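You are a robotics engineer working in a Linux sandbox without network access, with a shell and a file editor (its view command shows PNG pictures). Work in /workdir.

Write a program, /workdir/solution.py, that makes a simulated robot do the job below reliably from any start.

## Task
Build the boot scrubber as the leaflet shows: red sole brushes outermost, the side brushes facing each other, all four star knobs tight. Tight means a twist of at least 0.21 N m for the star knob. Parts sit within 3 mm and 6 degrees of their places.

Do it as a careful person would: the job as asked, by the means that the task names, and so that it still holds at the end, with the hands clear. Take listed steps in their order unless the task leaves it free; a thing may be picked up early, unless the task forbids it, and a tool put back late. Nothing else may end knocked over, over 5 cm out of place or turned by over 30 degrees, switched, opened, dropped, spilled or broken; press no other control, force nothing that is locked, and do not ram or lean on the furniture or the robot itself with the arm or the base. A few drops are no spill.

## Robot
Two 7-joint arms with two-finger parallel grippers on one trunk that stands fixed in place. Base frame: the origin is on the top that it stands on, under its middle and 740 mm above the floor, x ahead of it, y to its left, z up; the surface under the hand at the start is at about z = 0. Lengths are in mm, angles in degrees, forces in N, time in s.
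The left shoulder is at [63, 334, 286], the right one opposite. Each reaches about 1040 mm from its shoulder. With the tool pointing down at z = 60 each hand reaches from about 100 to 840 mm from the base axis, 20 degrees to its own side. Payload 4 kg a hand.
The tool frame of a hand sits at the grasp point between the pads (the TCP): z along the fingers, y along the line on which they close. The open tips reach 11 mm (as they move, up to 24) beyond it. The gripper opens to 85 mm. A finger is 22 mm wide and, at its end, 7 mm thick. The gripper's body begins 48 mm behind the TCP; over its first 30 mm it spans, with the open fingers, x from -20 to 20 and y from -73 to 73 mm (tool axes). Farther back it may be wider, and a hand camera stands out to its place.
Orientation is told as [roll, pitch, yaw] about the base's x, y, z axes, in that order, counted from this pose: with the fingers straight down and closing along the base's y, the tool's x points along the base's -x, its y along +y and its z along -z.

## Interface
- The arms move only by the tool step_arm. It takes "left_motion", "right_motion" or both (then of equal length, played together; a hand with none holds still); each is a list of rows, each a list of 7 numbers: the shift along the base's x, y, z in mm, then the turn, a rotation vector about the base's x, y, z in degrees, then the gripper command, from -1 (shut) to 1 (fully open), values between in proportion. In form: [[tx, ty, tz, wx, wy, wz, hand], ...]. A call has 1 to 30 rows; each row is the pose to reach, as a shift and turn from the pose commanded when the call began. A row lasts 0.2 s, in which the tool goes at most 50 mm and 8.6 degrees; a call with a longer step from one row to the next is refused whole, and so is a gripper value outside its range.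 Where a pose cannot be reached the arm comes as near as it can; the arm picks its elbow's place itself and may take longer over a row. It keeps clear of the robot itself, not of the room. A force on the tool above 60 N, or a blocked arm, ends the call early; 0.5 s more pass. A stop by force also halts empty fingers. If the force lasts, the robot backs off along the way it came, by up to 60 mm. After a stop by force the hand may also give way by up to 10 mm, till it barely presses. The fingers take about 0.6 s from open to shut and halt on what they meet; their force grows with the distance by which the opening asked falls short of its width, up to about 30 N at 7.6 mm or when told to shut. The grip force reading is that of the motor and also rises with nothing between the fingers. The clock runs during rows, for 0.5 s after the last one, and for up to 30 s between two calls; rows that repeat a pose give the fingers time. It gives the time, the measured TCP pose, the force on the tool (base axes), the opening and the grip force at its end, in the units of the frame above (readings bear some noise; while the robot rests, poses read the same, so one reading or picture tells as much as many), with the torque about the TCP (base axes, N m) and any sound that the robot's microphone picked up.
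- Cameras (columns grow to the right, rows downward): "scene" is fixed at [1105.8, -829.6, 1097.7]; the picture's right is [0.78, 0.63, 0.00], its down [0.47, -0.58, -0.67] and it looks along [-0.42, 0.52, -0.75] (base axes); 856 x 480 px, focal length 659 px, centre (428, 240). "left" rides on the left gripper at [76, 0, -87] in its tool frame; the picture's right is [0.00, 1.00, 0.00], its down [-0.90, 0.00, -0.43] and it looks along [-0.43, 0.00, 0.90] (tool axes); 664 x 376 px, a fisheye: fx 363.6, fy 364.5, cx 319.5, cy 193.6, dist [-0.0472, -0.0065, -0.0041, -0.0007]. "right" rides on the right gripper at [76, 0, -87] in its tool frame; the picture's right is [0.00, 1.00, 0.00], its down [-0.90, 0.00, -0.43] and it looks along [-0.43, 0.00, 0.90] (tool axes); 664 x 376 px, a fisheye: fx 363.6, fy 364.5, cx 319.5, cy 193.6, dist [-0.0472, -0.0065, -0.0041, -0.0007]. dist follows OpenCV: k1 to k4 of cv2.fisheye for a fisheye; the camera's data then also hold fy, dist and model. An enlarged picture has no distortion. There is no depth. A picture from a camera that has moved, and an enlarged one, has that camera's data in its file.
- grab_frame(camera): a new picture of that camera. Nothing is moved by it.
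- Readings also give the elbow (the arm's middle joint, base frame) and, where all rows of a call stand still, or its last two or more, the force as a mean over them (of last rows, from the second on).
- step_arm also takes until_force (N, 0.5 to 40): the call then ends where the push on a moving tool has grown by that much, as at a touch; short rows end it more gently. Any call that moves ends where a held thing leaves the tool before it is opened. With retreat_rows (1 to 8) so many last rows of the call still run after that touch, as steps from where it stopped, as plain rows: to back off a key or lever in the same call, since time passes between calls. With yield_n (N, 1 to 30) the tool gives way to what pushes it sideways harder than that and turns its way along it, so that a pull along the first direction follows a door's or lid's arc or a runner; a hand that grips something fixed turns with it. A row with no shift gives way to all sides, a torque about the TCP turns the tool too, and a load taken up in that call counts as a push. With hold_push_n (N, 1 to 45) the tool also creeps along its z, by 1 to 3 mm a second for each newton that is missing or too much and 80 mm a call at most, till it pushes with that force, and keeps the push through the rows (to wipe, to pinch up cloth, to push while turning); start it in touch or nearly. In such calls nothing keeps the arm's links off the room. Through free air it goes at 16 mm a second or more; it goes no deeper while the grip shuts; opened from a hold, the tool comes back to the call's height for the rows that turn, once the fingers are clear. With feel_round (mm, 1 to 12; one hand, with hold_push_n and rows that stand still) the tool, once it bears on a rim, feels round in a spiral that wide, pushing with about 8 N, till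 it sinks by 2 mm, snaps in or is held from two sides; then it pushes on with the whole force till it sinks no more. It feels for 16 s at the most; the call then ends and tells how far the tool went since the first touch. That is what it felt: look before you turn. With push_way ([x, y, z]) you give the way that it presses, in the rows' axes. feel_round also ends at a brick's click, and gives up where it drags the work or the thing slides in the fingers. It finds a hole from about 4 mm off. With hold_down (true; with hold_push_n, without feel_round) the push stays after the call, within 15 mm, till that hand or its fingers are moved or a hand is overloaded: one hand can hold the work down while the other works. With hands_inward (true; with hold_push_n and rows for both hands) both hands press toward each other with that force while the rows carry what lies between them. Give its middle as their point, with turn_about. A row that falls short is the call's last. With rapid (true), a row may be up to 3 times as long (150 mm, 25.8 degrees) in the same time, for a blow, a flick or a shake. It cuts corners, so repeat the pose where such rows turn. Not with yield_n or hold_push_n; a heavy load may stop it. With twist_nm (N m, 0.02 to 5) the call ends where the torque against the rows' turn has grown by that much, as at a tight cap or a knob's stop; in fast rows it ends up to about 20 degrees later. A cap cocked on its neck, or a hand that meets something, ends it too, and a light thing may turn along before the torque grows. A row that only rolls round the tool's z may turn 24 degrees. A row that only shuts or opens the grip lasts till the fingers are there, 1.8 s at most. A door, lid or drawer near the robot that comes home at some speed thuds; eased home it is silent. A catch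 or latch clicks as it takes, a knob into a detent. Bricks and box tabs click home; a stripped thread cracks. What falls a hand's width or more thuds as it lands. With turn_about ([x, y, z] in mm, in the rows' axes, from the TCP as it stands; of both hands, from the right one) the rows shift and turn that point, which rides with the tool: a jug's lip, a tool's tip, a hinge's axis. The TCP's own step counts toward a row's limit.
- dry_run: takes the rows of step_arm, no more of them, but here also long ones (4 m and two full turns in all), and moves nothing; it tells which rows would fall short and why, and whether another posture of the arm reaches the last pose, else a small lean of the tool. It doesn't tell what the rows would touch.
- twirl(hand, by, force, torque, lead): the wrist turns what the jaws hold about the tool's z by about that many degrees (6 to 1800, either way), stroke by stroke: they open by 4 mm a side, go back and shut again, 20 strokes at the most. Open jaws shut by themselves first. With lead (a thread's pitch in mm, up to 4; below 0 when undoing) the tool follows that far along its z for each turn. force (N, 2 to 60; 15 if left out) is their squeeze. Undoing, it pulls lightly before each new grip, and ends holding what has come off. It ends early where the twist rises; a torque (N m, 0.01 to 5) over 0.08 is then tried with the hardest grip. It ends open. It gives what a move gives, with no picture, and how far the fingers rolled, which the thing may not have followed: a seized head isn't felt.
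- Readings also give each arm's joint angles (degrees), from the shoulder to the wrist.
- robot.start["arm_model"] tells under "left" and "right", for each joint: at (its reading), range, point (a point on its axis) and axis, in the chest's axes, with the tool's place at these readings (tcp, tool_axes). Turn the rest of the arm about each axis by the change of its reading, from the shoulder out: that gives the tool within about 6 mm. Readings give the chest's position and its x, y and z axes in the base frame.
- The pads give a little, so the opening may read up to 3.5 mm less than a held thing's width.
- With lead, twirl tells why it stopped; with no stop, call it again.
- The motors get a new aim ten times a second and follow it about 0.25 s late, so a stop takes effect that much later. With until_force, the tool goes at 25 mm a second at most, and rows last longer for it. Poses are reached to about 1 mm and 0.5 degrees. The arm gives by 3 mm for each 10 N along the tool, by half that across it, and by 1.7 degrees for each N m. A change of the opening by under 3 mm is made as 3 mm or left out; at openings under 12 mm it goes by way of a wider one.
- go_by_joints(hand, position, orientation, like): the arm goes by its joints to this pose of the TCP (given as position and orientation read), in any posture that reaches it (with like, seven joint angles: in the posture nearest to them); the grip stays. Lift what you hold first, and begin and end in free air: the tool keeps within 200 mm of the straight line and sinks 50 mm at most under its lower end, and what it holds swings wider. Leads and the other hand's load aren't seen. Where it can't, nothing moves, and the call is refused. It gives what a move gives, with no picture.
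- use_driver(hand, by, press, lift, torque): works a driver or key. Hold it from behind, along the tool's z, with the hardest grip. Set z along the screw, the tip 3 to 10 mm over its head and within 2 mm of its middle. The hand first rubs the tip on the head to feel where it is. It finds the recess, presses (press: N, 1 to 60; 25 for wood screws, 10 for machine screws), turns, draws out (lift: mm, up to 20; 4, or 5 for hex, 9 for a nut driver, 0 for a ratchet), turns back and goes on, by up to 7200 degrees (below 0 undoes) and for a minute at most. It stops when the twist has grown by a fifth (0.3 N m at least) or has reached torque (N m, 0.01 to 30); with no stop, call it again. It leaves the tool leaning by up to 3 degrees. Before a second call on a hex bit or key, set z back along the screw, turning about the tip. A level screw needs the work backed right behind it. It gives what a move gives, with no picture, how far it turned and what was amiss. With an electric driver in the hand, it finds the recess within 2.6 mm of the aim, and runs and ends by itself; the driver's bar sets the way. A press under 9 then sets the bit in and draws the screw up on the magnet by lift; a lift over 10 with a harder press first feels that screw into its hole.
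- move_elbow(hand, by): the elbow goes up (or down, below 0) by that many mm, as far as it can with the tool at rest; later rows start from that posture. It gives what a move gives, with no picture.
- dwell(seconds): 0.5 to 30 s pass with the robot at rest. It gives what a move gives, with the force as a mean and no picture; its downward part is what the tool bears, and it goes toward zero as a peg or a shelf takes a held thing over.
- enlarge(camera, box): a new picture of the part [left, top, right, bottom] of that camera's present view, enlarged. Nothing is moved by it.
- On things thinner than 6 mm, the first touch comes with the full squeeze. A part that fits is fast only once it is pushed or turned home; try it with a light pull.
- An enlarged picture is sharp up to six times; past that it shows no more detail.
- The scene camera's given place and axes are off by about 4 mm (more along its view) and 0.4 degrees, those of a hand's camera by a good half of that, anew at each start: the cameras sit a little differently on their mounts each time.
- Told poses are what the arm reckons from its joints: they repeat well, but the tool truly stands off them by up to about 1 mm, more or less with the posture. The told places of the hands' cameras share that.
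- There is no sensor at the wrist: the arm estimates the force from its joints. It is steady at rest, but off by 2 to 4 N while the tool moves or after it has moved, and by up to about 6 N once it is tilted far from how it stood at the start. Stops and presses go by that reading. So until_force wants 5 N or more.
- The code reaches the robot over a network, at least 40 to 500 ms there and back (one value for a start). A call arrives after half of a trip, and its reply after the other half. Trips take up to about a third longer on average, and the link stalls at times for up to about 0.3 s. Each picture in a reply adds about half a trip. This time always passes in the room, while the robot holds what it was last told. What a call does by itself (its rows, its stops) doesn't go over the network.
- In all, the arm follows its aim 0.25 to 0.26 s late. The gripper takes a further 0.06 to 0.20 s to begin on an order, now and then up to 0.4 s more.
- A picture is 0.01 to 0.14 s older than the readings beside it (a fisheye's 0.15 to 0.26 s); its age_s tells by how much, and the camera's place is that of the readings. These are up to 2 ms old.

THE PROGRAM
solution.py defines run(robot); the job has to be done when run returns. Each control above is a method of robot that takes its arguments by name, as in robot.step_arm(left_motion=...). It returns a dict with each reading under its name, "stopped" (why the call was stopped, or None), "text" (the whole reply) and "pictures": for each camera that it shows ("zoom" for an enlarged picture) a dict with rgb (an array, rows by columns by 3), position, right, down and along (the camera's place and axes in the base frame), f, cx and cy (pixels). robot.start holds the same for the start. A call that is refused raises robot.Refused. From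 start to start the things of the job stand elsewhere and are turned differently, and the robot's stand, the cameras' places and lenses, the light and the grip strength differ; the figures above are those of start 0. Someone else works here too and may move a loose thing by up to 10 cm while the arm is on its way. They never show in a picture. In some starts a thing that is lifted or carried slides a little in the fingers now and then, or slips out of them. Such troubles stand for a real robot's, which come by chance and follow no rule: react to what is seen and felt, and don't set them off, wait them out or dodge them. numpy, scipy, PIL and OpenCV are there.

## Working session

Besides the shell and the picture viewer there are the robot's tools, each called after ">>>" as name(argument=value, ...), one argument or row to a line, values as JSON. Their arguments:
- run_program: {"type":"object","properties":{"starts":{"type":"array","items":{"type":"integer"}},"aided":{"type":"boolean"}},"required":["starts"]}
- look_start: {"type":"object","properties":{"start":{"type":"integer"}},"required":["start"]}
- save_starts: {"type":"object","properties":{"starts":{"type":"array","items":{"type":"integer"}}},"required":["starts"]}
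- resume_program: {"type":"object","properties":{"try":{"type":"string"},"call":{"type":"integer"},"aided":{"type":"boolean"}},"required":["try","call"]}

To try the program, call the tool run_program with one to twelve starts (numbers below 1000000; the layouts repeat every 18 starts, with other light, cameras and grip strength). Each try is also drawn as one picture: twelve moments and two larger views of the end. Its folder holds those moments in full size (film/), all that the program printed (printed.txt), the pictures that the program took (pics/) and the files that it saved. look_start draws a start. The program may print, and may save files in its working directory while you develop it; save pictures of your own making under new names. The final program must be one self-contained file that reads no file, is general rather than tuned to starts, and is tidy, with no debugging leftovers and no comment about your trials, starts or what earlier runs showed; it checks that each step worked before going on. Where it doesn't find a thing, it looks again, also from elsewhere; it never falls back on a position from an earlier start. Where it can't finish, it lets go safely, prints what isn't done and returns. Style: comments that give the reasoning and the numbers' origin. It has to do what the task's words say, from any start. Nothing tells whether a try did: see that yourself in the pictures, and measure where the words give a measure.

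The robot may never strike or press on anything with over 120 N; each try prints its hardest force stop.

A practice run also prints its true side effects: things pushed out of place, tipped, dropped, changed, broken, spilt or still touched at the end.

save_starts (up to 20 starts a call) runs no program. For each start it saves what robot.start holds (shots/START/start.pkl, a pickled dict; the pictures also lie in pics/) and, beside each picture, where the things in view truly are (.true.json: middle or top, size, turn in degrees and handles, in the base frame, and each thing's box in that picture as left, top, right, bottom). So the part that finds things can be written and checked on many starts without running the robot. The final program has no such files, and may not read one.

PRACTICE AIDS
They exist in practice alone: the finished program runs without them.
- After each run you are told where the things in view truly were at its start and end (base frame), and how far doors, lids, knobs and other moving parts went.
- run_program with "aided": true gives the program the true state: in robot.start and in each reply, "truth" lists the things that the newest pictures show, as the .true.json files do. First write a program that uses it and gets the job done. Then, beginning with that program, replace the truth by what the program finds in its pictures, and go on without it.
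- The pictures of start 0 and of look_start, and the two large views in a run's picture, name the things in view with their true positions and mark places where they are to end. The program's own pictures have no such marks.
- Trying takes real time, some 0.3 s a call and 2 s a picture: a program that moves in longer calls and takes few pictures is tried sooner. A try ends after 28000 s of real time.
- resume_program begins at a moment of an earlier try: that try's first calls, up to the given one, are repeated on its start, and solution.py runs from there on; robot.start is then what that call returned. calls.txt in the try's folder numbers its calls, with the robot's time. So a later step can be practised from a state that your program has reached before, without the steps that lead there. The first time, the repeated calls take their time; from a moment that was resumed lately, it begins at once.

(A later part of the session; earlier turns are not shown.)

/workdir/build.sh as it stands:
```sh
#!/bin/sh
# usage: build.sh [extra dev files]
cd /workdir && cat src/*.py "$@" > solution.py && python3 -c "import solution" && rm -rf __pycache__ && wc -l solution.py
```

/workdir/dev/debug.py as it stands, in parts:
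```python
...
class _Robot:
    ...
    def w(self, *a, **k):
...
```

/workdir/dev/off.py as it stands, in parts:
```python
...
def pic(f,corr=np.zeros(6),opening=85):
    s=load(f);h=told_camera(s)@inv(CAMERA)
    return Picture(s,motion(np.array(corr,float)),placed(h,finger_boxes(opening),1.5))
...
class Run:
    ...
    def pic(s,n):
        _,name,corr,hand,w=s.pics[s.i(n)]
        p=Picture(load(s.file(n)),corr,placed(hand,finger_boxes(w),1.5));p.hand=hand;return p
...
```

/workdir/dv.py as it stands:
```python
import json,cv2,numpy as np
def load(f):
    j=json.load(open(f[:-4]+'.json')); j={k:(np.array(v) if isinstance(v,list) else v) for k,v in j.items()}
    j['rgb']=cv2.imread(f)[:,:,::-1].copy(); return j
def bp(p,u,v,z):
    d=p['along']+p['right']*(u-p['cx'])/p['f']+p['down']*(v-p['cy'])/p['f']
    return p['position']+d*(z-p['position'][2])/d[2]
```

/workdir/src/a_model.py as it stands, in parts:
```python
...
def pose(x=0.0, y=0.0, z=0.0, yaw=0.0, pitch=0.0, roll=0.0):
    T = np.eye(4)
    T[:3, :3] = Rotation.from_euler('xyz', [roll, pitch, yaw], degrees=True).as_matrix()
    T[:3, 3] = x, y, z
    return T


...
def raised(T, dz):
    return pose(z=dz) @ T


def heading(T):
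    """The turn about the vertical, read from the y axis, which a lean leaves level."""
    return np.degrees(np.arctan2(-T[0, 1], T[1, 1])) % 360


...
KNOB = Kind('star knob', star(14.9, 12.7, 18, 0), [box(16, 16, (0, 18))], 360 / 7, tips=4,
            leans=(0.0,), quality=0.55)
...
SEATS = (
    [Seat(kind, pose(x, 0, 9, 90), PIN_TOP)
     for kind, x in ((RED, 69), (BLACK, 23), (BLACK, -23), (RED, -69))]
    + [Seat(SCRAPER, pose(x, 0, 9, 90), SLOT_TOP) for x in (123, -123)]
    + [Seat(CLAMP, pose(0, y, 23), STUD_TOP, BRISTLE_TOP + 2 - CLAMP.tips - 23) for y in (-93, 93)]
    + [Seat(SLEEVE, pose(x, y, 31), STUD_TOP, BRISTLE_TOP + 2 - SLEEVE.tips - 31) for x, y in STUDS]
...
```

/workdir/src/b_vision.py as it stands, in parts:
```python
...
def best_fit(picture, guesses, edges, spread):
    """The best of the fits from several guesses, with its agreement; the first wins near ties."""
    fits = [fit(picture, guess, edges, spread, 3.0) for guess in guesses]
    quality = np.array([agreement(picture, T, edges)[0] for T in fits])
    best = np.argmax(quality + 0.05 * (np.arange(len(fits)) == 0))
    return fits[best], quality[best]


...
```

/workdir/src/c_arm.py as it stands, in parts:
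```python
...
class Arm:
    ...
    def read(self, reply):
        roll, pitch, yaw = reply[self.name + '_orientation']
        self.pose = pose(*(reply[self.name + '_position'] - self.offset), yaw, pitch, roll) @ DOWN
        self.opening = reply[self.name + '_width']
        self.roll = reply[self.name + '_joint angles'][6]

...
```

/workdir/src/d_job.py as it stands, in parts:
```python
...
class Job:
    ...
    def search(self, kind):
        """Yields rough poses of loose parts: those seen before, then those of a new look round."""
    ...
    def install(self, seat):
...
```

>>> run_program(
  starts=[25],
)

```text
start 25: the program ran to its end; ended at 282 s after 182 calls; force stops 0; side effects: none; picture: runs/017_start25/film.png
truly, at the start (base frame, mm): scrubber plate middle [516.0, -10.0, 53.0], turned 84.0 degrees; red sole brush middle [564.0, -290.0, 24.0], turned 91.0 degrees; black sole brush middle [622.0, -290.0, 24.0], turned 91.0 degrees; black sole brush middle [448.0, -292.0, 24.0], turned 91.0 degrees; red sole brush middle [506.0, -291.0, 24.0], turned 91.0 degrees; scraper bar middle [392.0, -296.0, 27.0], turned 91.0 degrees; clamp bar middle [619.0, 282.0, 17.0], turned 91.0 degrees; side brush middle [489.0, 279.0, 23.0], turned 91.0 degrees; scraper bar middle [352.0, -297.0, 27.0], turned 91.0 degrees; clamp bar middle [565.0, 280.0, 17.0], turned 91.0 degrees; side brush middle [389.0, 277.0, 23.0], turned 91.0 degrees; spacer sleeve middle [618.0, -440.0, 20.0], turned 91.0 degrees; spacer sleeve middle [548.0, -441.0, 20.0], turned 91.0 degrees; spacer sleeve middle [478.0, -442.0, 20.0], turned 91.0 degrees; spacer sleeve middle [408.0, -443.0, 20.0], turned 91.0 degrees; star knob middle [606.0, 439.0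, 14.0], turned 91.0 degrees
truly, at the end (base frame, mm): scrubber plate middle [516.0, -10.0, 53.0], turned 84.0 degrees; red sole brush middle [448.0, -3.0, 28.0], turned 84.0 degrees; black sole brush middle [494.0, -8.0, 28.0], turned 84.0 degrees; black sole brush middle [539.0, -13.0, 28.0], turned 84.0 degrees; red sole brush middle [584.0, -16.0, 28.0], turned 84.0 degrees; scraper bar middle [394.0, 3.0, 31.0], turned 84.0 degrees; clamp bar middle [619.0, 282.0, 17.0], turned 91.0 degrees; side brush middle [489.0, 279.0, 23.0], turned 91.0 degrees; scraper bar middle [639.0, -22.0, 31.0], turned 84.0 degrees; clamp bar middle [565.0, 280.0, 17.0], turned 91.0 degrees; side brush middle [389.0, 277.0, 23.0], turned 91.0 degrees; spacer sleeve middle [618.0, -440.0, 20.0], turned 91.0 degrees; spacer sleeve middle [548.0, -441.0, 20.0], turned 91.0 degrees; spacer sleeve middle [478.0, -442.0, 20.0], turned 91.0 degrees; spacer sleeve middle [408.0, -443.0, 20.0], turned 91.0 degrees; star knob middle [606.0, 439.0, 14.0], turned 91.0 degrees
2: the right hand ended 286 mm short (stopped in row 4 (right hand): the held thing left the tool; the commanded pose is now the measured one)
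done 6 calls 182 clock 282.2 real 274 cpu 23
```

```bash
cd /workdir && grep -E "fit_plate|calibrate|sits|!!" runs/017_start25/log.txt | sed -e 's/  */ /g; s/r-\?0.0 p-\?0.0//' | cut -c1-130; ./build.sh dev/debug.py
```

```text
 fit_plate [pic7] -> [<518.5 -9.9 -3.1 r0.1 p-0.0 y-6.1> 1.00 0.92] pic7 
>> calibrate [right] call 7
 fit_plate [pic9] -> [<517.2 -10.8 -3.0 r0.1 p-0.1 y-6.0> 1.00 0.81] pic9 
 fit_plate [pic11] -> [<516.7 -9.7 0.4 r0.0 p0.2 y-6.0> 0.99 0.98] pic11 
 fit_plate [pic13] -> [<518.0 -10.8 0.2 r0.0 p-0.1 y-5.6> 1.00 0.97] pic13 
 fit_plate [pic15] -> [<512.8 -11.8 -0.5 r0.2 p0.1 y-5.6> 1.00 0.82] pic15 
 fit_plate [pic17] -> [<515.0 -9.8 -0.7 r-0.0 p0.2 y-5.6> 0.99 0.79] pic17 
 fit_plate [pic19] -> [<515.2 -8.9 -0.1 r0.1 p0.2 y-5.6> 0.93 0.90] pic19 
 fit_plate [pic21] -> [<515.8 -8.9 0.1 r0.4 p0.1 y-5.6> 0.96 0.89] pic21 
 calibrate [right] -> None pic21 corr [-2.05 0.04 -3.07 0.07 0.04 -0.38] 
>> calibrate [left] call 21
 fit_plate [pic24] -> [<515.2 -9.3 -0.5  y-5.7> 1.00 0.83] pic24 
 fit_plate [pic26] -> [<514.6 -9.8 -0.4 r-0.1 p0.0 y-5.8> 1.00 0.97] pic26 
 fit_plate [pic28] -> [<514.6 -11.6 0.8 r-0.1 p0.2 y-5.7> 1.00 0.98] pic28 
 fit_plate [pic30] -> [<514.5 -8.5 0.4 r0.4 p0.0 y-5.8> 1.00 0.75] pic30 
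 fit_plate [pic32] -> [<514.4 -10.2 -0.7 r0.1 p0.0 y-5.7> 0.99 0.84] pic32 
 fit_plate [pic34] -> [<514.4 -10.6 -0.4 r0.1 p0.1 y-5.7> 0.91 0.88] pic34 
 fit_plate [pic36] -> [<514.7 -10.3 -0.2 r0.2 p0.0 y-5.7> 0.99 0.84] pic36 
 calibrate [left] -> None pic36 corr [-0.01 -1.18 -1.11 -0.1 0.06 -0.05] 
 fit_plate [pic49] -> [<515.8 -9.8 -0.2  y-5.7> 1.00 0.84] pic49 
 sits [red sole brush#0] -> True pic60 [[0.95 0.47 0.11 0. 0. 0.06] 0.95]
 fit_plate [pic70] -> [<515.7 -9.9 0.0  y-5.7> 1.00 0.89] pic70 
 sits [black sole brush#1] -> True pic81 [[-0.14 0.06 -0.15 0. 0. 0.19] 1.00]
 !! mount the right hand ended 286 mm short (stopped in row 4 (right hand): the held thing left the tool; the commanded pose is no
 fit_plate [pic93] -> [<515.5 -9.3 -0.4  y-5.7> 1.00 0.93] pic93 
 sits [black sole brush#2] -> False pic95 [[ 0.89 -0.55 -7.06 0. 0. 0.02] 0.07]
 fit_plate [pic107] -> [<515.7 -10.1 -0.1  y-5.7> 1.00 0.89] pic107 
 sits [black sole brush#2] -> True pic118 [[ 0.85 -0.7 -0.23 -0. 0. 0.16] 0.97]
 fit_plate [pic128] -> [<515.5 -10.0 0.1  y-5.7> 1.00 0.89] pic128 
 sits [red sole brush#3] -> True pic139 [[ 0.4 -0.76 -0.65 -0. 0. -0.01] 0.95]
 fit_plate [pic149] -> [<515.4 -10.2 0.0  y-5.7> 1.00 0.85] pic149 
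 sits [scraper bar#4] -> True pic160 [[ 0.97 -0.36 0.05 0. 0. 0.02] 1.00]
 fit_plate [pic170] -> [<515.8 -9.7 0.4  y-5.7> 1.00 0.78] pic170 
 sits [scraper bar#5] -> True pic182 [[ 0.46 1.54 -0.41 -0. 0. 0.05] 1.00]
1355 solution.py
```

>>> run_program(
  starts=[36,37,38,39,40,41,42,43,44,45],
)

```text
start 36: the program ran to its end; ended at 1603 s after 532 calls; force stops 0; side effects: none; picture: runs/018_start36/film.png
truly, at the start (base frame, mm): scrubber plate middle [537.0, -66.0, 53.0], turned 91.0 degrees; red sole brush middle [588.0, -330.0, 24.0], turned 91.0 degrees; black sole brush middle [646.0, -329.0, 24.0], turned 91.0 degrees; black sole brush middle [472.0, -331.0, 24.0], turned 91.0 degrees; red sole brush middle [530.0, -331.0, 24.0], turned 91.0 degrees; scraper bar middle [417.0, -335.0, 27.0], turned 91.0 degrees; clamp bar middle [658.0, 210.0, 17.0], turned 90.0 degrees; side brush middle [528.0, 210.0, 23.0], turned 90.0 degrees; scraper bar middle [377.0, -335.0, 27.0], turned 91.0 degrees; clamp bar middle [604.0, 210.0, 17.0], turned 90.0 degrees; side brush middle [428.0, 210.0, 23.0], turned 90.0 degrees; spacer sleeve middle [641.0, -479.0, 20.0], turned 91.0 degrees; spacer sleeve middle [571.0, -480.0, 20.0], turned 91.0 degrees; spacer sleeve middle [501.0, -481.0, 20.0], turned 91.0 degrees; spacer sleeve middle [431.0, -482.0, 20.0], turned 91.0 degrees; star knob middle [648.0, 368.0, 14.0], turned 90.0 degrees
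truly, at the end (base frame, mm): scrubber plate middle [537.0, -66.0, 53.0], turned 91.0 degrees; red sole brush middle [469.0, -66.0, 28.0], turned 91.0 degrees; black sole brush middle [514.0, -66.0, 28.0], turned 90.0 degrees; black sole brush middle [561.0, -66.0, 28.0], turned 91.0 degrees; red sole brush middle [607.0, -66.0, 28.0], turned 91.0 degrees; scraper bar middle [415.0, -67.0, 31.0], turned 91.0 degrees; clamp bar middle [536.0, 27.0, 27.0], turned -179.0 degrees; side brush middle [539.0, -143.0, 79.0], turned 1.0 degrees; scraper bar middle [660.0, -65.0, 31.0], turned 91.0 degrees; clamp bar middle [540.0, -159.0, 27.0], turned -180.0 degrees; side brush middle [536.0, 11.0, 79.0], turned -179.0 degrees; spacer sleeve middle [636.0, 27.0, 46.0], turned 31.0 degrees; spacer sleeve middle [436.0, 26.0, 46.0], turned 43.0 degrees; spacer sleeve middle [639.0, -158.0, 46.0], turned 16.0 degrees; spacer sleeve middle [439.0, -160.0, 46.0], turned 24.0 degrees; star knob middle [439.0, -161.0, 106.0], turned -92.0 degrees
The boot scrubber is built.
done 18 calls 532 clock 1603.1 real 2465 cpu 43

start 37: the program ran to its end; ended at 1598 s after 551 calls; force stops 0; side effects: none; picture: runs/018_start37/film.png
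truly, at the start (base frame, mm): scrubber plate middle [496.0, -5.0, 53.0], turned 92.0 degrees; red sole brush middle [539.0, -280.0, 24.0], turned 89.0 degrees; black sole brush middle [597.0, -280.0, 24.0], turned 89.0 degrees; black sole brush middle [423.0, -278.0, 24.0], turned 89.0 degrees; red sole brush middle [481.0, -279.0, 24.0], turned 89.0 degrees; scraper bar middle [367.0, -280.0, 27.0], turned 89.0 degrees; clamp bar middle [608.0, 260.0, 17.0], turned 90.0 degrees; side brush middle [478.0, 260.0, 23.0], turned 90.0 degrees; scraper bar middle [327.0, -280.0, 27.0], turned 89.0 degrees; clamp bar middle [554.0, 260.0, 17.0], turned 90.0 degrees; side brush middle [378.0, 260.0, 23.0], turned 90.0 degrees; spacer sleeve middle [588.0, -430.0, 20.0], turned 89.0 degrees; spacer sleeve middle [518.0, -429.0, 20.0], turned 89.0 degrees; spacer sleeve middle [448.0, -428.0, 20.0], turned 89.0 degrees; spacer sleeve middle [378.0, -427.0, 20.0], turned 89.0 degrees; star knob middle [598.0, 418.0, 14.0], turned 90.0 degrees
truly, at the end (base frame, mm): scrubber plate middle [496.0, -5.0, 53.0], turned 92.0 degrees; red sole brush middle [427.0, -7.0, 28.0], turned 92.0 degrees; black sole brush middle [473.0, -6.0, 28.0], turned 92.0 degrees; black sole brush middle [518.0, -4.0, 28.0], turned 92.0 degrees; red sole brush middle [565.0, -2.0, 28.0], turned 92.0 degrees; scraper bar middle [373.0, -8.0, 31.0], turned 92.0 degrees; clamp bar middle [493.0, 88.0, 27.0], turned -178.0 degrees; side brush middle [498.0, -81.0, 79.0], turned 2.0 degrees; scraper bar middle [619.0, 0.0, 31.0], turned 92.0 degrees; clamp bar middle [499.0, -97.0, 27.0], turned -178.0 degrees; side brush middle [493.0, 72.0, 79.0], turned -178.0 degrees; spacer sleeve middle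 [593.0, 91.0, 46.0], turned 35.0 degrees; spacer sleeve middle [393.0, 86.0, 46.0], turned 36.0 degrees; spacer sleeve middle [599.0, -94.0, 46.0], turned 20.0 degrees; spacer sleeve middle [400.0, -101.0, 46.0], turned 28.0 degrees; star knob middle [393.0, 85.0, 106.0], turned -73.0 degrees
4: the scraper bar doesn't go in
The boot scrubber is built.
done 18 calls 551 clock 1598.0 real 2539 cpu 50

start 38: the program ran to its end; ended at 1785 s after 674 calls; force stops 0; side effects: none; picture: runs/018_start38/film.png
truly, at the start (base frame, mm): scrubber plate middle [615.0, -12.0, 53.0], turned 92.0 degrees; red sole brush middle [662.0, -310.0, 24.0], turned 86.0 degrees; black sole brush middle [720.0, -314.0, 24.0], turned 86.0 degrees; black sole brush middle [546.0, -302.0, 24.0], turned 86.0 degrees; red sole brush middle [604.0, -306.0, 24.0], turned 86.0 degrees; scraper bar middle [490.0, -301.0, 27.0], turned 86.0 degrees; clamp bar middle [711.0, 288.0, 17.0], turned 93.0 degrees; side brush middle [581.0, 281.0, 23.0], turned 93.0 degrees; scraper bar middle [450.0, -298.0, 27.0], turned 86.0 degrees; clamp bar middle [657.0, 285.0, 17.0], turned 93.0 degrees; side brush middle [482.0, 275.0, 23.0], turned 93.0 degrees; spacer sleeve middle [702.0, -463.0, 20.0], turned 86.0 degrees; spacer sleeve middle [632.0, -458.0, 20.0], turned 86.0 degrees; spacer sleeve middle [563.0, -454.0, 20.0], turned 86.0 degrees; spacer sleeve middle [493.0, -449.0, 20.0], turned 86.0 degrees; star knob middle [692.0, 446.0, 14.0], turned 93.0 degrees
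truly, at the end (base frame, mm): scrubber plate middle [615.0, -11.0, 53.0], turned 92.0 degrees; red sole brush middle [547.0, -13.0, 28.0], turned 92.0 degrees; black sole brush middle [593.0, -11.0, 28.0], turned 92.0 degrees; black sole brush middle [639.0, -10.0, 28.0], turned 92.0 degrees; red sole brush middle [684.0, -9.0, 28.0], turned 92.0 degrees; scraper bar middle [738.0, -7.0, 31.0], turned 92.0 degrees; clamp bar middle [612.0, 82.0, 27.0], turned -178.0 degrees; side brush middle [618.0, -88.0, 79.0], turned 2.0 degrees; scraper bar middle [492.0, -15.0, 31.0], turned 92.0 degrees; clamp bar middle [619.0, -105.0, 27.0], turned -178.0 degrees; side brush middle [613.0, 66.0, 79.0], turned -178.0 degrees; spacer sleeve middle [512.0, 79.0, 46.0], turned -147.0 degrees; spacer sleeve middle [712.0, 85.0, 46.0], turned 23.0 degrees; spacer sleeve middle [717.0, -101.0, 46.0], turned 10.0 degrees; spacer sleeve middle [518.0, -107.0, 46.0], turned 17.0 degrees; star knob middle [712.0, 85.0, 106.0], turned -160.0 degrees
4: the scraper bar doesn't go in
4: the scraper bar doesn't go in
4: the scraper bar has slid in the fingers
5: the scraper bar doesn't go in
The boot scrubber is built.
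done 18 calls 674 clock 1784.8 real 2778 cpu 76

start 39: the program ran to its end; ended at 1764 s after 558 calls; force stops 0; side effects: none; picture: runs/018_start39/film.png
truly, at the start (base frame, mm): scrubber plate middle [570.0, 40.0, 53.0], turned 91.0 degrees; red sole brush middle [607.0, -259.0, 24.0], turned 89.0 degrees; black sole brush middle [665.0, -260.0, 24.0], turned 89.0 degrees; black sole brush middle [491.0, -257.0, 24.0], turned 89.0 degrees; red sole brush middle [549.0, -258.0, 24.0], turned 89.0 degrees; scraper bar middle [435.0, -259.0, 27.0], turned 89.0 degrees; clamp bar middle [670.0, 336.0, 17.0], turned 91.0 degrees; side brush middle [540.0, 334.0, 23.0], turned 91.0 degrees; scraper bar middle [395.0, -258.0, 27.0], turned 89.0 degrees; clamp bar middle [616.0, 335.0, 17.0], turned 91.0 degrees; side brush middle [440.0, 333.0, 23.0], turned 91.0 degrees; spacer sleeve middle [655.0, -410.0, 20.0], turned 89.0 degrees; spacer sleeve middle [585.0, -409.0, 20.0], turned 89.0 degrees; spacer sleeve middle [515.0, -407.0, 20.0], turned 89.0 degrees; spacer sleeve middle [445.0, -406.0, 20.0], turned 89.0 degrees; star knob middle [657.0, 494.0, 14.0], turned 91.0 degrees
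truly, at the end (base frame, mm): scrubber plate middle [570.0, 40.0, 53.0], turned 91.0 degrees; red sole brush middle [501.0, 39.0, 28.0], turned 91.0 degrees; black sole brush middle [547.0, 39.0, 28.0], turned 91.0 degrees; black sole brush middle [593.0, 40.0, 28.0], turned 91.0 degrees; red sole brush middle [639.0, 41.0, 28.0], turned 91.0 degrees; scraper bar middle [447.0, 38.0, 31.0], turned 91.0 degrees; clamp bar middle [568.0, 133.0, 27.0], turned -180.0 degrees; side brush middle [571.0, -37.0, 79.0], turned 1.0 degrees; scraper bar middle [693.0, 41.0, 31.0], turned 91.0 degrees; clamp bar middle [571.0, -53.0, 27.0], turned -179.0 degrees; side brush middle [569.0, 117.0, 79.0], turned -179.0 degrees; spacer sleeve middle [669.0, 133.0, 46.0], turned 36.0 degrees; spacer sleeve middle [469.0, 131.0, 46.0], turned 46.0 degrees; spacer sleeve middle [671.0, -52.0, 46.0], turned 22.0 degrees; spacer sleeve middle [472.0, -54.0, 46.0], turned 32.0 degrees; star knob middle [471.0, -54.0, 106.0], turned -82.0 degrees
The boot scrubber is built.
done 18 calls 558 clock 1764.2 real 2830 cpu 44

start 40: the program ran to its end; ended at 1725 s after 515 calls; force stops 0; side effects: none; picture: runs/018_start40/film.png
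truly, at the start (base frame, mm): scrubber plate middle [490.0, -11.0, 53.0], turned 95.0 degrees; red sole brush middle [541.0, -284.0, 24.0], turned 91.0 degrees; black sole brush middle [599.0, -283.0, 24.0], turned 91.0 degrees; black sole brush middle [425.0, -286.0, 24.0], turned 91.0 degrees; red sole brush middle [483.0, -285.0, 24.0], turned 91.0 degrees; scraper bar middle [369.0, -290.0, 27.0], turned 91.0 degrees; clamp bar middle [618.0, 274.0, 17.0], turned 90.0 degrees; side brush middle [488.0, 273.0, 23.0], turned 90.0 degrees; scraper bar middle [329.0, -290.0, 27.0], turned 91.0 degrees; clamp bar middle [564.0, 274.0, 17.0], turned 90.0 degrees; side brush middle [388.0, 273.0, 23.0], turned 90.0 degrees; spacer sleeve middle [594.0, -433.0, 20.0], turned 91.0 degrees; spacer sleeve middle [524.0, -434.0, 20.0], turned 91.0 degrees; spacer sleeve middle [454.0, -435.0, 20.0], turned 91.0 degrees; spacer sleeve middle [384.0, -436.0, 20.0], turned 91.0 degrees; star knob middle [607.0, 432.0, 14.0], turned 90.0 degrees
truly, at the end (base frame, mm): scrubber plate middle [490.0, -11.0, 53.0], turned 95.0 degrees; red sole brush middle [560.0, -4.0, 28.0], turned 95.0 degrees; black sole brush middle [468.0, -12.0, 28.0], turned 95.0 degrees; black sole brush middle [514.0, -9.0, 28.0], turned 95.0 degrees; red sole brush middle [422.0, -17.0, 28.0], turned 95.0 degrees; scraper bar middle [613.0, 0.0, 31.0], turned 95.0 degrees; clamp bar middle [483.0, 81.0, 27.0], turned -175.0 degrees; side brush middle [497.0, -87.0, 79.0], turned 5.0 degrees; scraper bar middle [368.0, -21.0, 31.0], turned 95.0 degrees; clamp bar middle [499.0, -104.0, 27.0], turned -175.0 degrees; side brush middle [484.0, 66.0, 79.0], turned -175.0 degrees; spacer sleeve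 middle [582.0, 91.0, 46.0], turned 33.0 degrees; spacer sleeve middle [383.0, 74.0, 46.0], turned 45.0 degrees; spacer sleeve middle [598.0, -94.0, 46.0], turned 18.0 degrees; spacer sleeve middle [399.0, -111.0, 46.0], turned 26.0 degrees; star knob middle [399.0, -112.0, 106.0], turned -152.0 degrees
The boot scrubber is built.
done 18 calls 515 clock 1724.7 real 2582 cpu 44

start 41: the program ran to its end; ended at 1602 s after 532 calls; force stops 0; side effects: none; picture: runs/018_start41/film.png
truly, at the start (base frame, mm): scrubber plate middle [458.0, 45.0, 53.0], turned 90.0 degrees; red sole brush middle [563.0, -236.0, 24.0], turned 88.0 degrees; black sole brush middle [621.0, -238.0, 24.0], turned 88.0 degrees; black sole brush middle [447.0, -233.0, 24.0], turned 88.0 degrees; red sole brush middle [505.0, -235.0, 24.0], turned 88.0 degrees; scraper bar middle [391.0, -235.0, 27.0], turned 88.0 degrees; clamp bar middle [608.0, 310.0, 17.0], turned 90.0 degrees; side brush middle [478.0, 310.0, 23.0], turned 90.0 degrees; scraper bar middle [351.0, -234.0, 27.0], turned 88.0 degrees; clamp bar middle [554.0, 310.0, 17.0], turned 90.0 degrees; side brush middle [378.0, 310.0, 23.0], turned 90.0 degrees; spacer sleeve middle [610.0, -388.0, 20.0], turned 88.0 degrees; spacer sleeve middle [540.0, -386.0, 20.0], turned 88.0 degrees; spacer sleeve middle [470.0, -384.0, 20.0], turned 88.0 degrees; spacer sleeve middle [400.0, -382.0, 20.0], turned 88.0 degrees; star knob middle [598.0, 468.0, 14.0], turned 90.0 degrees
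truly, at the end (base frame, mm): scrubber plate middle [458.0, 45.0, 53.0], turned 90.0 degrees; red sole brush middle [388.0, 45.0, 28.0], turned 90.0 degrees; black sole brush middle [435.0, 45.0, 28.0], turned 90.0 degrees; black sole brush middle [481.0, 44.0, 28.0], turned 90.0 degrees; red sole brush middle [527.0, 44.0, 28.0], turned 90.0 degrees; scraper bar middle [335.0, 45.0, 31.0], turned 90.0 degrees; clamp bar middle [458.0, -49.0, 27.0], turned 180.0 degrees; side brush middle [458.0, -32.0, 79.0], turned 0.0 degrees; scraper bar middle [581.0, 44.0, 31.0], turned 90.0 degrees; clamp bar middle [457.0, 138.0, 27.0], turned -180.0 degrees; side brush middle [457.0, 121.0, 79.0], turned 180.0 degrees; spacer sleeve middle [358.0, -48.0, 46.0], turned 41.0 degrees; spacer sleeve middle [558.0, 137.0, 46.0], turned 40.0 degrees; spacer sleeve middle [358.0, 137.0, 46.0], turned 55.0 degrees; spacer sleeve middle [558.0, -48.0, 46.0], turned 27.0 degrees; star knob middle [558.0, -49.0, 106.0], turned -142.0 degrees
The boot scrubber is built.
done 18 calls 532 clock 1602.4 real 2466 cpu 43

start 42: the program ran to its end; ended at 1747 s after 545 calls; force stops 0; side effects: none; picture: runs/018_start42/film.png
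truly, at the start (base frame, mm): scrubber plate middle [465.0, -6.0, 53.0], turned 86.0 degrees; red sole brush middle [552.0, -284.0, 24.0], turned 94.0 degrees; black sole brush middle [609.0, -280.0, 24.0], turned 94.0 degrees; black sole brush middle [436.0, -291.0, 24.0], turned 94.0 degrees; red sole brush middle [494.0, -287.0, 24.0], turned 94.0 degrees; scraper bar middle [380.0, -298.0, 27.0], turned 94.0 degrees; clamp bar middle [614.0, 263.0, 17.0], turned 88.0 degrees; side brush middle [484.0, 267.0, 23.0], turned 88.0 degrees; scraper bar middle [340.0, -301.0, 27.0], turned 94.0 degrees; clamp bar middle [560.0, 265.0, 17.0], turned 88.0 degrees; side brush middle [384.0, 270.0, 23.0], turned 88.0 degrees; spacer sleeve middle [612.0, -430.0, 20.0], turned 94.0 degrees; spacer sleeve middle [542.0, -435.0, 20.0], turned 94.0 degrees; spacer sleeve middle [473.0, -439.0, 20.0], turned 94.0 degrees; spacer sleeve middle [403.0, -444.0, 20.0], turned 94.0 degrees; star knob middle [609.0, 421.0, 14.0], turned 88.0 degrees
truly, at the end (base frame, mm): scrubber plate middle [465.0, -6.0, 53.0], turned 86.0 degrees; red sole brush middle [397.0, -1.0, 28.0], turned 86.0 degrees; black sole brush middle [442.0, -4.0, 28.0], turned 86.0 degrees; black sole brush middle [488.0, -8.0, 28.0], turned 86.0 degrees; red sole brush middle [534.0, -11.0, 28.0], turned 86.0 degrees; scraper bar middle [343.0, 3.0, 31.0], turned 86.0 degrees; clamp bar middle [472.0, 86.0, 27.0], turned 176.0 degrees; side brush middle [471.0, 70.0, 79.0], turned 176.0 degrees; scraper bar middle [588.0, -16.0, 31.0], turned 86.0 degrees; clamp bar middle [459.0, -99.0, 27.0], turned 175.0 degrees; side brush middle [460.0, -83.0, 79.0], turned -4.0 degrees; spacer sleeve middle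 [359.0, -91.0, 46.0], turned 51.0 degrees; spacer sleeve middle [572.0, 78.0, 46.0], turned 57.0 degrees; spacer sleeve middle [373.0, 94.0, 46.0], turned 75.0 degrees; spacer sleeve middle [558.0, -107.0, 46.0], turned 47.0 degrees; star knob middle [572.0, 79.0, 106.0], turned -170.0 degrees
7: the left hand could not lift (stopped in row 4 (left hand): the held thing left the tool; the commanded pose is now the measured one)
The boot scrubber is built.
done 18 calls 545 clock 1746.4 real 2627 cpu 60

start 43: the program ran to its end; ended at 1542 s after 536 calls; force stops 0; side effects: none; picture: runs/018_start43/film.png
truly, at the start (base frame, mm): scrubber plate middle [516.0, -10.0, 53.0], turned 84.0 degrees; red sole brush middle [564.0, -290.0, 24.0], turned 91.0 degrees; black sole brush middle [622.0, -290.0, 24.0], turned 91.0 degrees; black sole brush middle [448.0, -292.0, 24.0], turned 91.0 degrees; red sole brush middle [506.0, -291.0, 24.0], turned 91.0 degrees; scraper bar middle [392.0, -296.0, 27.0], turned 91.0 degrees; clamp bar middle [619.0, 282.0, 17.0], turned 91.0 degrees; side brush middle [489.0, 279.0, 23.0], turned 91.0 degrees; scraper bar middle [352.0, -297.0, 27.0], turned 91.0 degrees; clamp bar middle [565.0, 280.0, 17.0], turned 91.0 degrees; side brush middle [389.0, 277.0, 23.0], turned 91.0 degrees; spacer sleeve middle [618.0, -440.0, 20.0], turned 91.0 degrees; spacer sleeve middle [548.0, -441.0, 20.0], turned 91.0 degrees; spacer sleeve middle [478.0, -442.0, 20.0], turned 91.0 degrees; spacer sleeve middle [408.0, -443.0, 20.0], turned 91.0 degrees; star knob middle [606.0, 439.0, 14.0], turned 91.0 degrees
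truly, at the end (base frame, mm): scrubber plate middle [516.0, -10.0, 53.0], turned 84.0 degrees; red sole brush middle [448.0, -3.0, 28.0], turned 84.0 degrees; black sole brush middle [494.0, -8.0, 28.0], turned 84.0 degrees; black sole brush middle [540.0, -13.0, 28.0], turned 84.0 degrees; red sole brush middle [585.0, -17.0, 28.0], turned 84.0 degrees; scraper bar middle [639.0, -22.0, 31.0], turned 84.0 degrees; clamp bar middle [525.0, 82.0, 27.0], turned 174.0 degrees; side brush middle [508.0, -86.0, 79.0], turned -5.0 degrees; scraper bar middle [394.0, 2.0, 31.0], turned 84.0 degrees; clamp bar middle [507.0, -103.0, 27.0], turned 174.0 degrees; side brush middle [524.0, 66.0, 79.0], turned 174.0 degrees; spacer sleeve middle [408.0, -93.0, 46.0], turned 45.0 degrees; spacer sleeve middle [625.0, 73.0, 46.0], turned 45.0 degrees; spacer sleeve middle [426.0, 92.0, 46.0], turned 58.0 degrees; spacer sleeve middle [607.0, -113.0, 46.0], turned 32.0 degrees; star knob middle [408.0, -93.0, 106.0], turned -96.0 degrees
The boot scrubber is built.
done 18 calls 536 clock 1541.7 real 2409 cpu 44

start 44: the program ran to its end; ended at 1851 s after 626 calls; force stops 0; side effects: none; picture: runs/018_start44/film.png
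truly, at the start (base frame, mm): scrubber plate middle [513.0, -13.0, 53.0], turned -92.0 degrees; red sole brush middle [550.0, -286.0, 24.0], turned 88.0 degrees; black sole brush middle [608.0, -288.0, 24.0], turned 88.0 degrees; black sole brush middle [434.0, -281.0, 24.0], turned 88.0 degrees; red sole brush middle [492.0, -283.0, 24.0], turned 88.0 degrees; scraper bar middle [378.0, -282.0, 27.0], turned 88.0 degrees; clamp bar middle [608.0, 260.0, 17.0], turned 90.0 degrees; side brush middle [478.0, 260.0, 23.0], turned 90.0 degrees; scraper bar middle [338.0, -280.0, 27.0], turned 88.0 degrees; clamp bar middle [554.0, 260.0, 17.0], turned 90.0 degrees; side brush middle [378.0, 260.0, 23.0], turned 90.0 degrees; spacer sleeve middle [595.0, -437.0, 20.0], turned 88.0 degrees; spacer sleeve middle [525.0, -435.0, 20.0], turned 88.0 degrees; spacer sleeve middle [455.0, -432.0, 20.0], turned 88.0 degrees; spacer sleeve middle [385.0, -429.0, 20.0], turned 88.0 degrees; star knob middle [598.0, 418.0, 14.0], turned 90.0 degrees
truly, at the end (base frame, mm): scrubber plate middle [514.0, -13.0, 53.0], turned -92.0 degrees; red sole brush middle [444.0, -10.0, 28.0], turned 88.0 degrees; black sole brush middle [491.0, -13.0, 28.0], turned 88.0 degrees; black sole brush middle [536.0, -14.0, 28.0], turned 88.0 degrees; red sole brush middle [582.0, -15.0, 28.0], turned 88.0 degrees; scraper bar middle [637.0, -16.0, 31.0], turned 88.0 degrees; clamp bar middle [516.0, 79.0, 27.0], turned 178.0 degrees; side brush middle [512.0, -90.0, 79.0], turned -2.0 degrees; scraper bar middle [390.0, -9.0, 31.0], turned 88.0 degrees; clamp bar middle [512.0, -107.0, 27.0], turned 179.0 degrees; side brush middle [516.0, 64.0, 79.0], turned 178.0 degrees; spacer sleeve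 middle [411.0, -104.0, 46.0], turned 32.0 degrees; spacer sleeve middle [611.0, -109.0, 46.0], turned 21.0 degrees; spacer sleeve middle [416.0, 83.0, 46.0], turned 48.0 degrees; spacer sleeve middle [615.0, 77.0, 46.0], turned 36.0 degrees; star knob middle [611.0, -109.0, 106.0], turned 115.0 degrees
4: the scraper bar doesn't go in
7: the left hand could not lift (stopped in row 4 (left hand): the held thing left the tool; the commanded pose is now the measured one)
17: the star knob has slid in the fingers
The boot scrubber is built.
done 18 calls 626 clock 1851.1 real 2773 cpu 80

start 45: the program ran to its end; ended at 1653 s after 557 calls; force stops 0; side effects: none; picture: runs/018_start45/film.png
truly, at the start (base frame, mm): scrubber plate middle [466.0, -17.0, 53.0], turned 88.0 degrees; red sole brush middle [552.0, -286.0, 24.0], turned 92.0 degrees; black sole brush middle [610.0, -284.0, 24.0], turned 92.0 degrees; black sole brush middle [436.0, -291.0, 24.0], turned 92.0 degrees; red sole brush middle [494.0, -288.0, 24.0], turned 92.0 degrees; scraper bar middle [380.0, -296.0, 27.0], turned 92.0 degrees; clamp bar middle [611.0, 284.0, 17.0], turned 95.0 degrees; side brush middle [481.0, 273.0, 23.0], turned 95.0 degrees; scraper bar middle [340.0, -298.0, 27.0], turned 92.0 degrees; clamp bar middle [557.0, 279.0, 17.0], turned 95.0 degrees; side brush middle [381.0, 264.0, 23.0], turned 95.0 degrees; spacer sleeve middle [609.0, -434.0, 20.0], turned 92.0 degrees; spacer sleeve middle [539.0, -437.0, 20.0], turned 92.0 degrees; spacer sleeve middle [469.0, -440.0, 20.0], turned 92.0 degrees; spacer sleeve middle [399.0, -442.0, 20.0], turned 92.0 degrees; star knob middle [587.0, 440.0, 14.0], turned 95.0 degrees
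truly, at the end (base frame, mm): scrubber plate middle [466.0, -17.0, 53.0], turned 88.0 degrees; red sole brush middle [397.0, -15.0, 28.0], turned 88.0 degrees; black sole brush middle [443.0, -16.0, 28.0], turned 88.0 degrees; black sole brush middle [489.0, -18.0, 28.0], turned 88.0 degrees; red sole brush middle [534.0, -20.0, 28.0], turned 88.0 degrees; scraper bar middle [588.0, -21.0, 31.0], turned 88.0 degrees; clamp bar middle [468.0, 76.0, 27.0], turned 178.0 degrees; side brush middle [463.0, -93.0, 79.0], turned -1.0 degrees; scraper bar middle [342.0, -13.0, 31.0], turned 88.0 degrees; clamp bar middle [462.0, -110.0, 27.0], turned 178.0 degrees; side brush middle [468.0, 60.0, 79.0], turned 178.0 degrees; spacer sleeve middle [362.0, -107.0, 46.0], turned 43.0 degrees; spacer sleeve middle [568.0, 72.0, 46.0], turned 53.0 degrees; spacer sleeve middle [368.0, 80.0, 46.0], turned -33.0 degrees; spacer sleeve middle [562.0, -113.0, 46.0], turned 31.0 degrees; star knob middle [362.0, -107.0, 106.0], turned -102.0 degrees
9: the spacer sleeve isn't to be seen as it was taken
The boot scrubber is built.
done 18 calls 557 clock 1653.1 real 2596 cpu 77
```

```bash
cd /workdir; cp -r src src_018; ls runs/018_start38/film | tr '\n' ' '; for r in runs/018_*; do echo; echo -n "$r: "; grep -E "twirl|>> install.*knob|knob_gap" $r/log.txt | sed -E "s/>> install.*#([0-9]+).*/\n  #\1/; s/.*knob_gap.*-> \[[a-z]+ ([-0-9.None]+)\].*/g\1/; s/.*fingers rolled: (-?[0-9]+).*torque asked.*/\1T/; s/.*fingers rolled: (-?[0-9]+).*about ([0-9.]+).*/\1S\2/; s/.*fingers rolled: (-?[0-9]+).*/\1/" | tr '\n' ' ' | sed -E 's/g[-0-9.]+ 9[0-9][0-9] //g; s/  +/ /g'; done
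```

```text
00_0s.png 01_51s.png 02_96s.png 03_158s.png 04_252s.png 05_359s.png 06_557s.png 07_729s.png 08_972s.png 09_1276s.png 10_1494s.png 11_1785s.png 
runs/018_start36:  #14 g7.12 860 g3.62 890 g0.36 183T g-0.27 2T #15 g4.13 633 g1.51 390T g0.99 1T #16 g1.59 119T g1.29 2T #17 g3.70 902T g0.73 8T 
runs/018_start37:  #14 g0.66 160T g0.01 20T #15 g3.44 643 g0.64 42T g0.52 413T #16 g1.19 119T g0.49 21T #17 g4.67 901T g1.27 8T 
runs/018_start38:  #14 g7.73 870 g4.46 880 g2.31 173T g1.32 1T #15 g3.87 623 g1.27 212T g0.28 46T #16 g5.93 890 g3.21 880 g0.08 122T g-0.45 22T #17 g-2.16 17T g-2.94 97T 
runs/018_start39:  #14 g7.22 860 g4.52 890 g1.86 193T g1.03 1T #15 g3.88 633 g1.56 751 g0.71 232T g0.72 0T #16 g3.83 890 g1.09 82T g0.62 2T #17 g1.94 37T g1.23 1T 
runs/018_start40:  #14 g1.81 73T g1.88 1T #15 g3.85 901T g0.44 1T #16 g0.20 95T g-0.39 1T #17 g3.26 901T g-0.16 46T 
runs/018_start41:  #14 g0.50 150T g0.46 11T #15 g3.18 591 g1.02 28T g0.99 243T #16 g0.62 125T g0.30 1T #17 g3.86 902T g0.89 15T 
runs/018_start42:  #14 g0.93 94T g0.47 2T #15 g3.38 668 g1.43 71T g1.21 232T #16 g1.14 73T g0.32 1T #17 g4.87 902T g1.60 97T 
runs/018_start43:  #14 g7.07 890 g0.77 123T g0.50 13T #15 g4.17 633 g1.90 230T g1.20 21T #16 g0.50 95T g0.38 1T #17 g4.41 901T g1.33 21T 
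runs/018_start44:  #14 g0.83 118T g0.47 2T #15 g3.56 633 g0.86 211T g0.57 1T #16 g1.64 119T g0.93 1T #17 gNone g3.77 902T g0.45 1T 
runs/018_start45:  #14 g0.75 125T g-0.12 2T #15 g3.66 643 g1.16 232T g0.67 232T #16 g1.10 203T g0.79 2T #17 g4.75 902T g1.33 21T 
```

View /workdir/runs/018_start44/film.png

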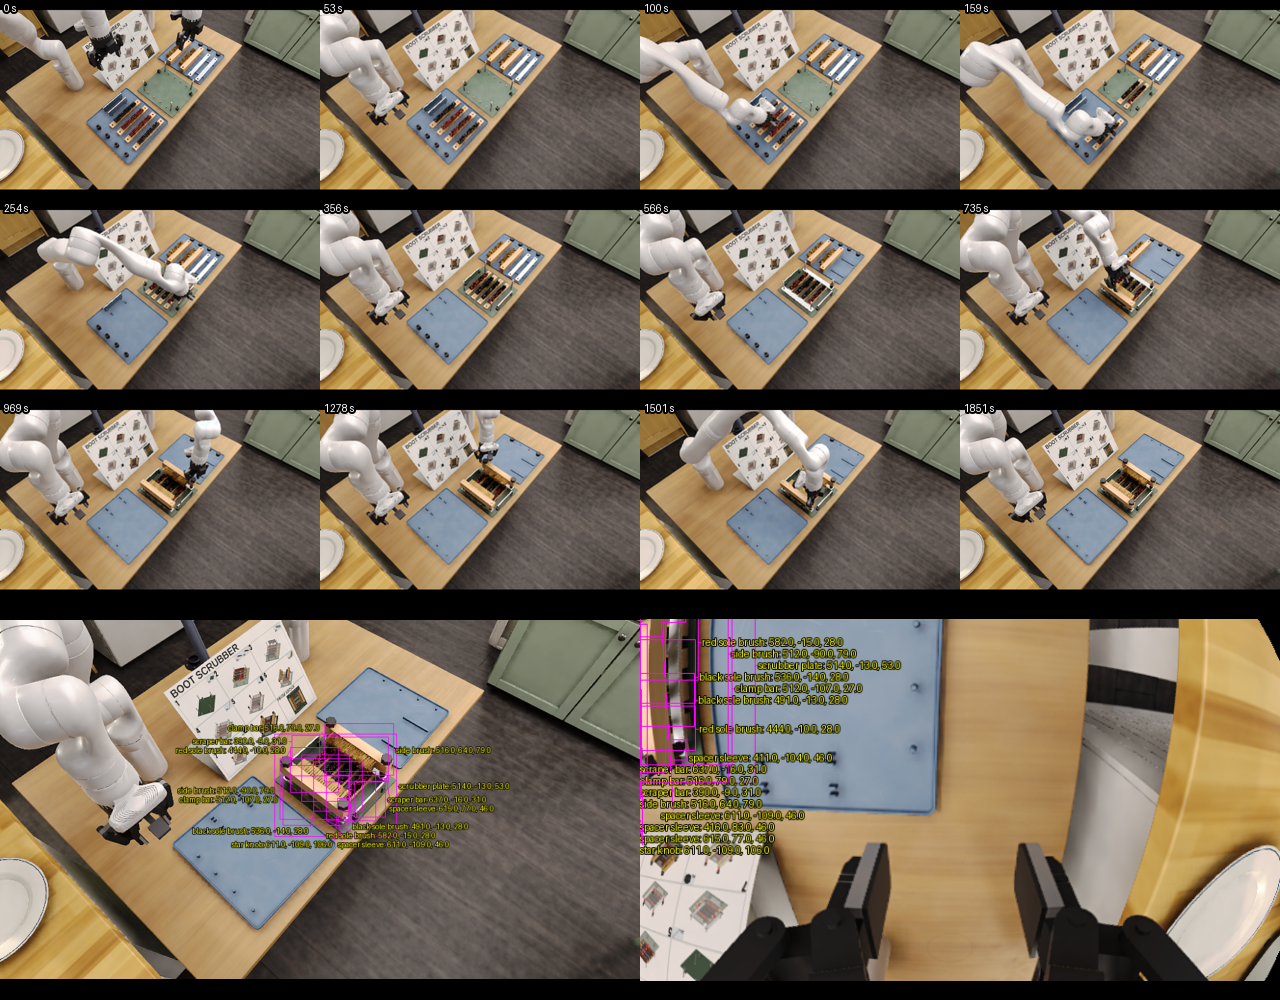

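```bash
cd /workdir && cat > dev/t25.py <<'E'
import sys,re,warnings;warnings.simplefilter('ignore')
exec(open('/workdir/dev/off.py').read())
def P6(s):
    v=[float(x) for x in re.findall(r'-?[\d.]+',s)];return pose(v[0],v[1],v[2],v[5],v[4],v[3])
want=[int(x) for x in sys.argv[2].split(',')]
for d in sorted(glob.glob(f'/workdir/runs/{sys.argv[1]}')):
    R=Run(os.path.basename(d));s=-1;prev=None;row=''
    for l in open(d+'/log.txt'):
        m=re.match(r'>> install.*#(\d+)',l)
        if m:
            s=int(m[1]);prev=None
            if s in want: row+=f'\n {d[-2:]} #{s}:'
        m=re.search(r'measure_plate.*plate (<.*>)',l)
        if m: plate=P6(m[1])
        if s not in want: continue
        m=re.search(r'knob_gap.*-> \[\w+ ([-\d.]+).*\] pic(\d+)',l)
        if m:
            p=R.pic(int(m[2]));place=plate@SEATS[s].pose
            T,q=best_fit(p,[raised(place@pose(yaw=t),float(m[1])) for t in range(0,51,10)],KNOB.edges,(0.3,0.3,5,0.01,0.01,3))
            a=-heading(T);row+=f' g{float(m[1]):.1f}'+(f'(d{(a-prev+3)%(360/7)-3:.0f})' if prev is not None else '');prev=a
        m=re.search(r"twirl.*> F .*\] \[.*, ([-\d.]+)\] w.*q7 (\S+).*rolled: (-?\d+).*strokes: (\d+)'(.*)",l)
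        if m: row+=f" | {m[3]}/{m[4]}{'T' if 'asked' in m[5] else 'S' if 'slip' in m[5] else ''}[{int(m[3])%(360/7):.0f}]"
    print(row,end='')
E
python3 dev/t25.py '018_*' 15,17
```

```text
 36 #15: g6.7 g4.1(d4) g1.5(d3) g1.0(d7)
 36 #17: g6.1 g3.7(d12) g0.7(d45)
 37 #15: g6.8 g3.4(d13) g0.6(d9) g0.5(d42)
 37 #17: g7.7 g4.7(d12) g1.3(d-0)
 38 #15: g7.1 g3.9(d45) g1.3(d36) g0.3(d0)
 38 #17: g4.3 g0.8(d-1) g-2.2(d48) g-2.9(d18)
 39 #15: g7.1 g3.9(d7) g1.6(d39) g0.7(d21) g0.7(d-0)
 39 #17: g8.0 g4.6(d45) g1.9(d46) g1.2(d27)
 40 #15: g6.9 g3.9(d16) g0.4(d-1)
 40 #17: g6.2 g3.3(d12) g-0.2(d14)
 41 #15: g6.4 g3.2(d24) g1.0(d47) g1.0(d19)
 41 #17: g7.4 g3.9(d13) g0.9(d46)
 42 #15: g7.2 g3.4(d14) g1.4(d35) g1.2(d13)
 42 #17: g8.1 g4.9(d16) g1.6(d47)
 43 #15: g7.3 g4.2(d5) g1.9(d7) g1.2(d5)
 43 #17: g7.8 g4.4(d12) g1.3(d-3)
 44 #15: g6.8 g3.6(d6) g0.9(d41) g0.6(d1)
 44 #17: g7.0 g3.8(d16) g0.5(d2)
 45 #15: g7.0 g3.7(d14) g1.2(d13) g0.7(d40)
 45 #17: g7.2 g4.8(d15) g1.3(d46)
```

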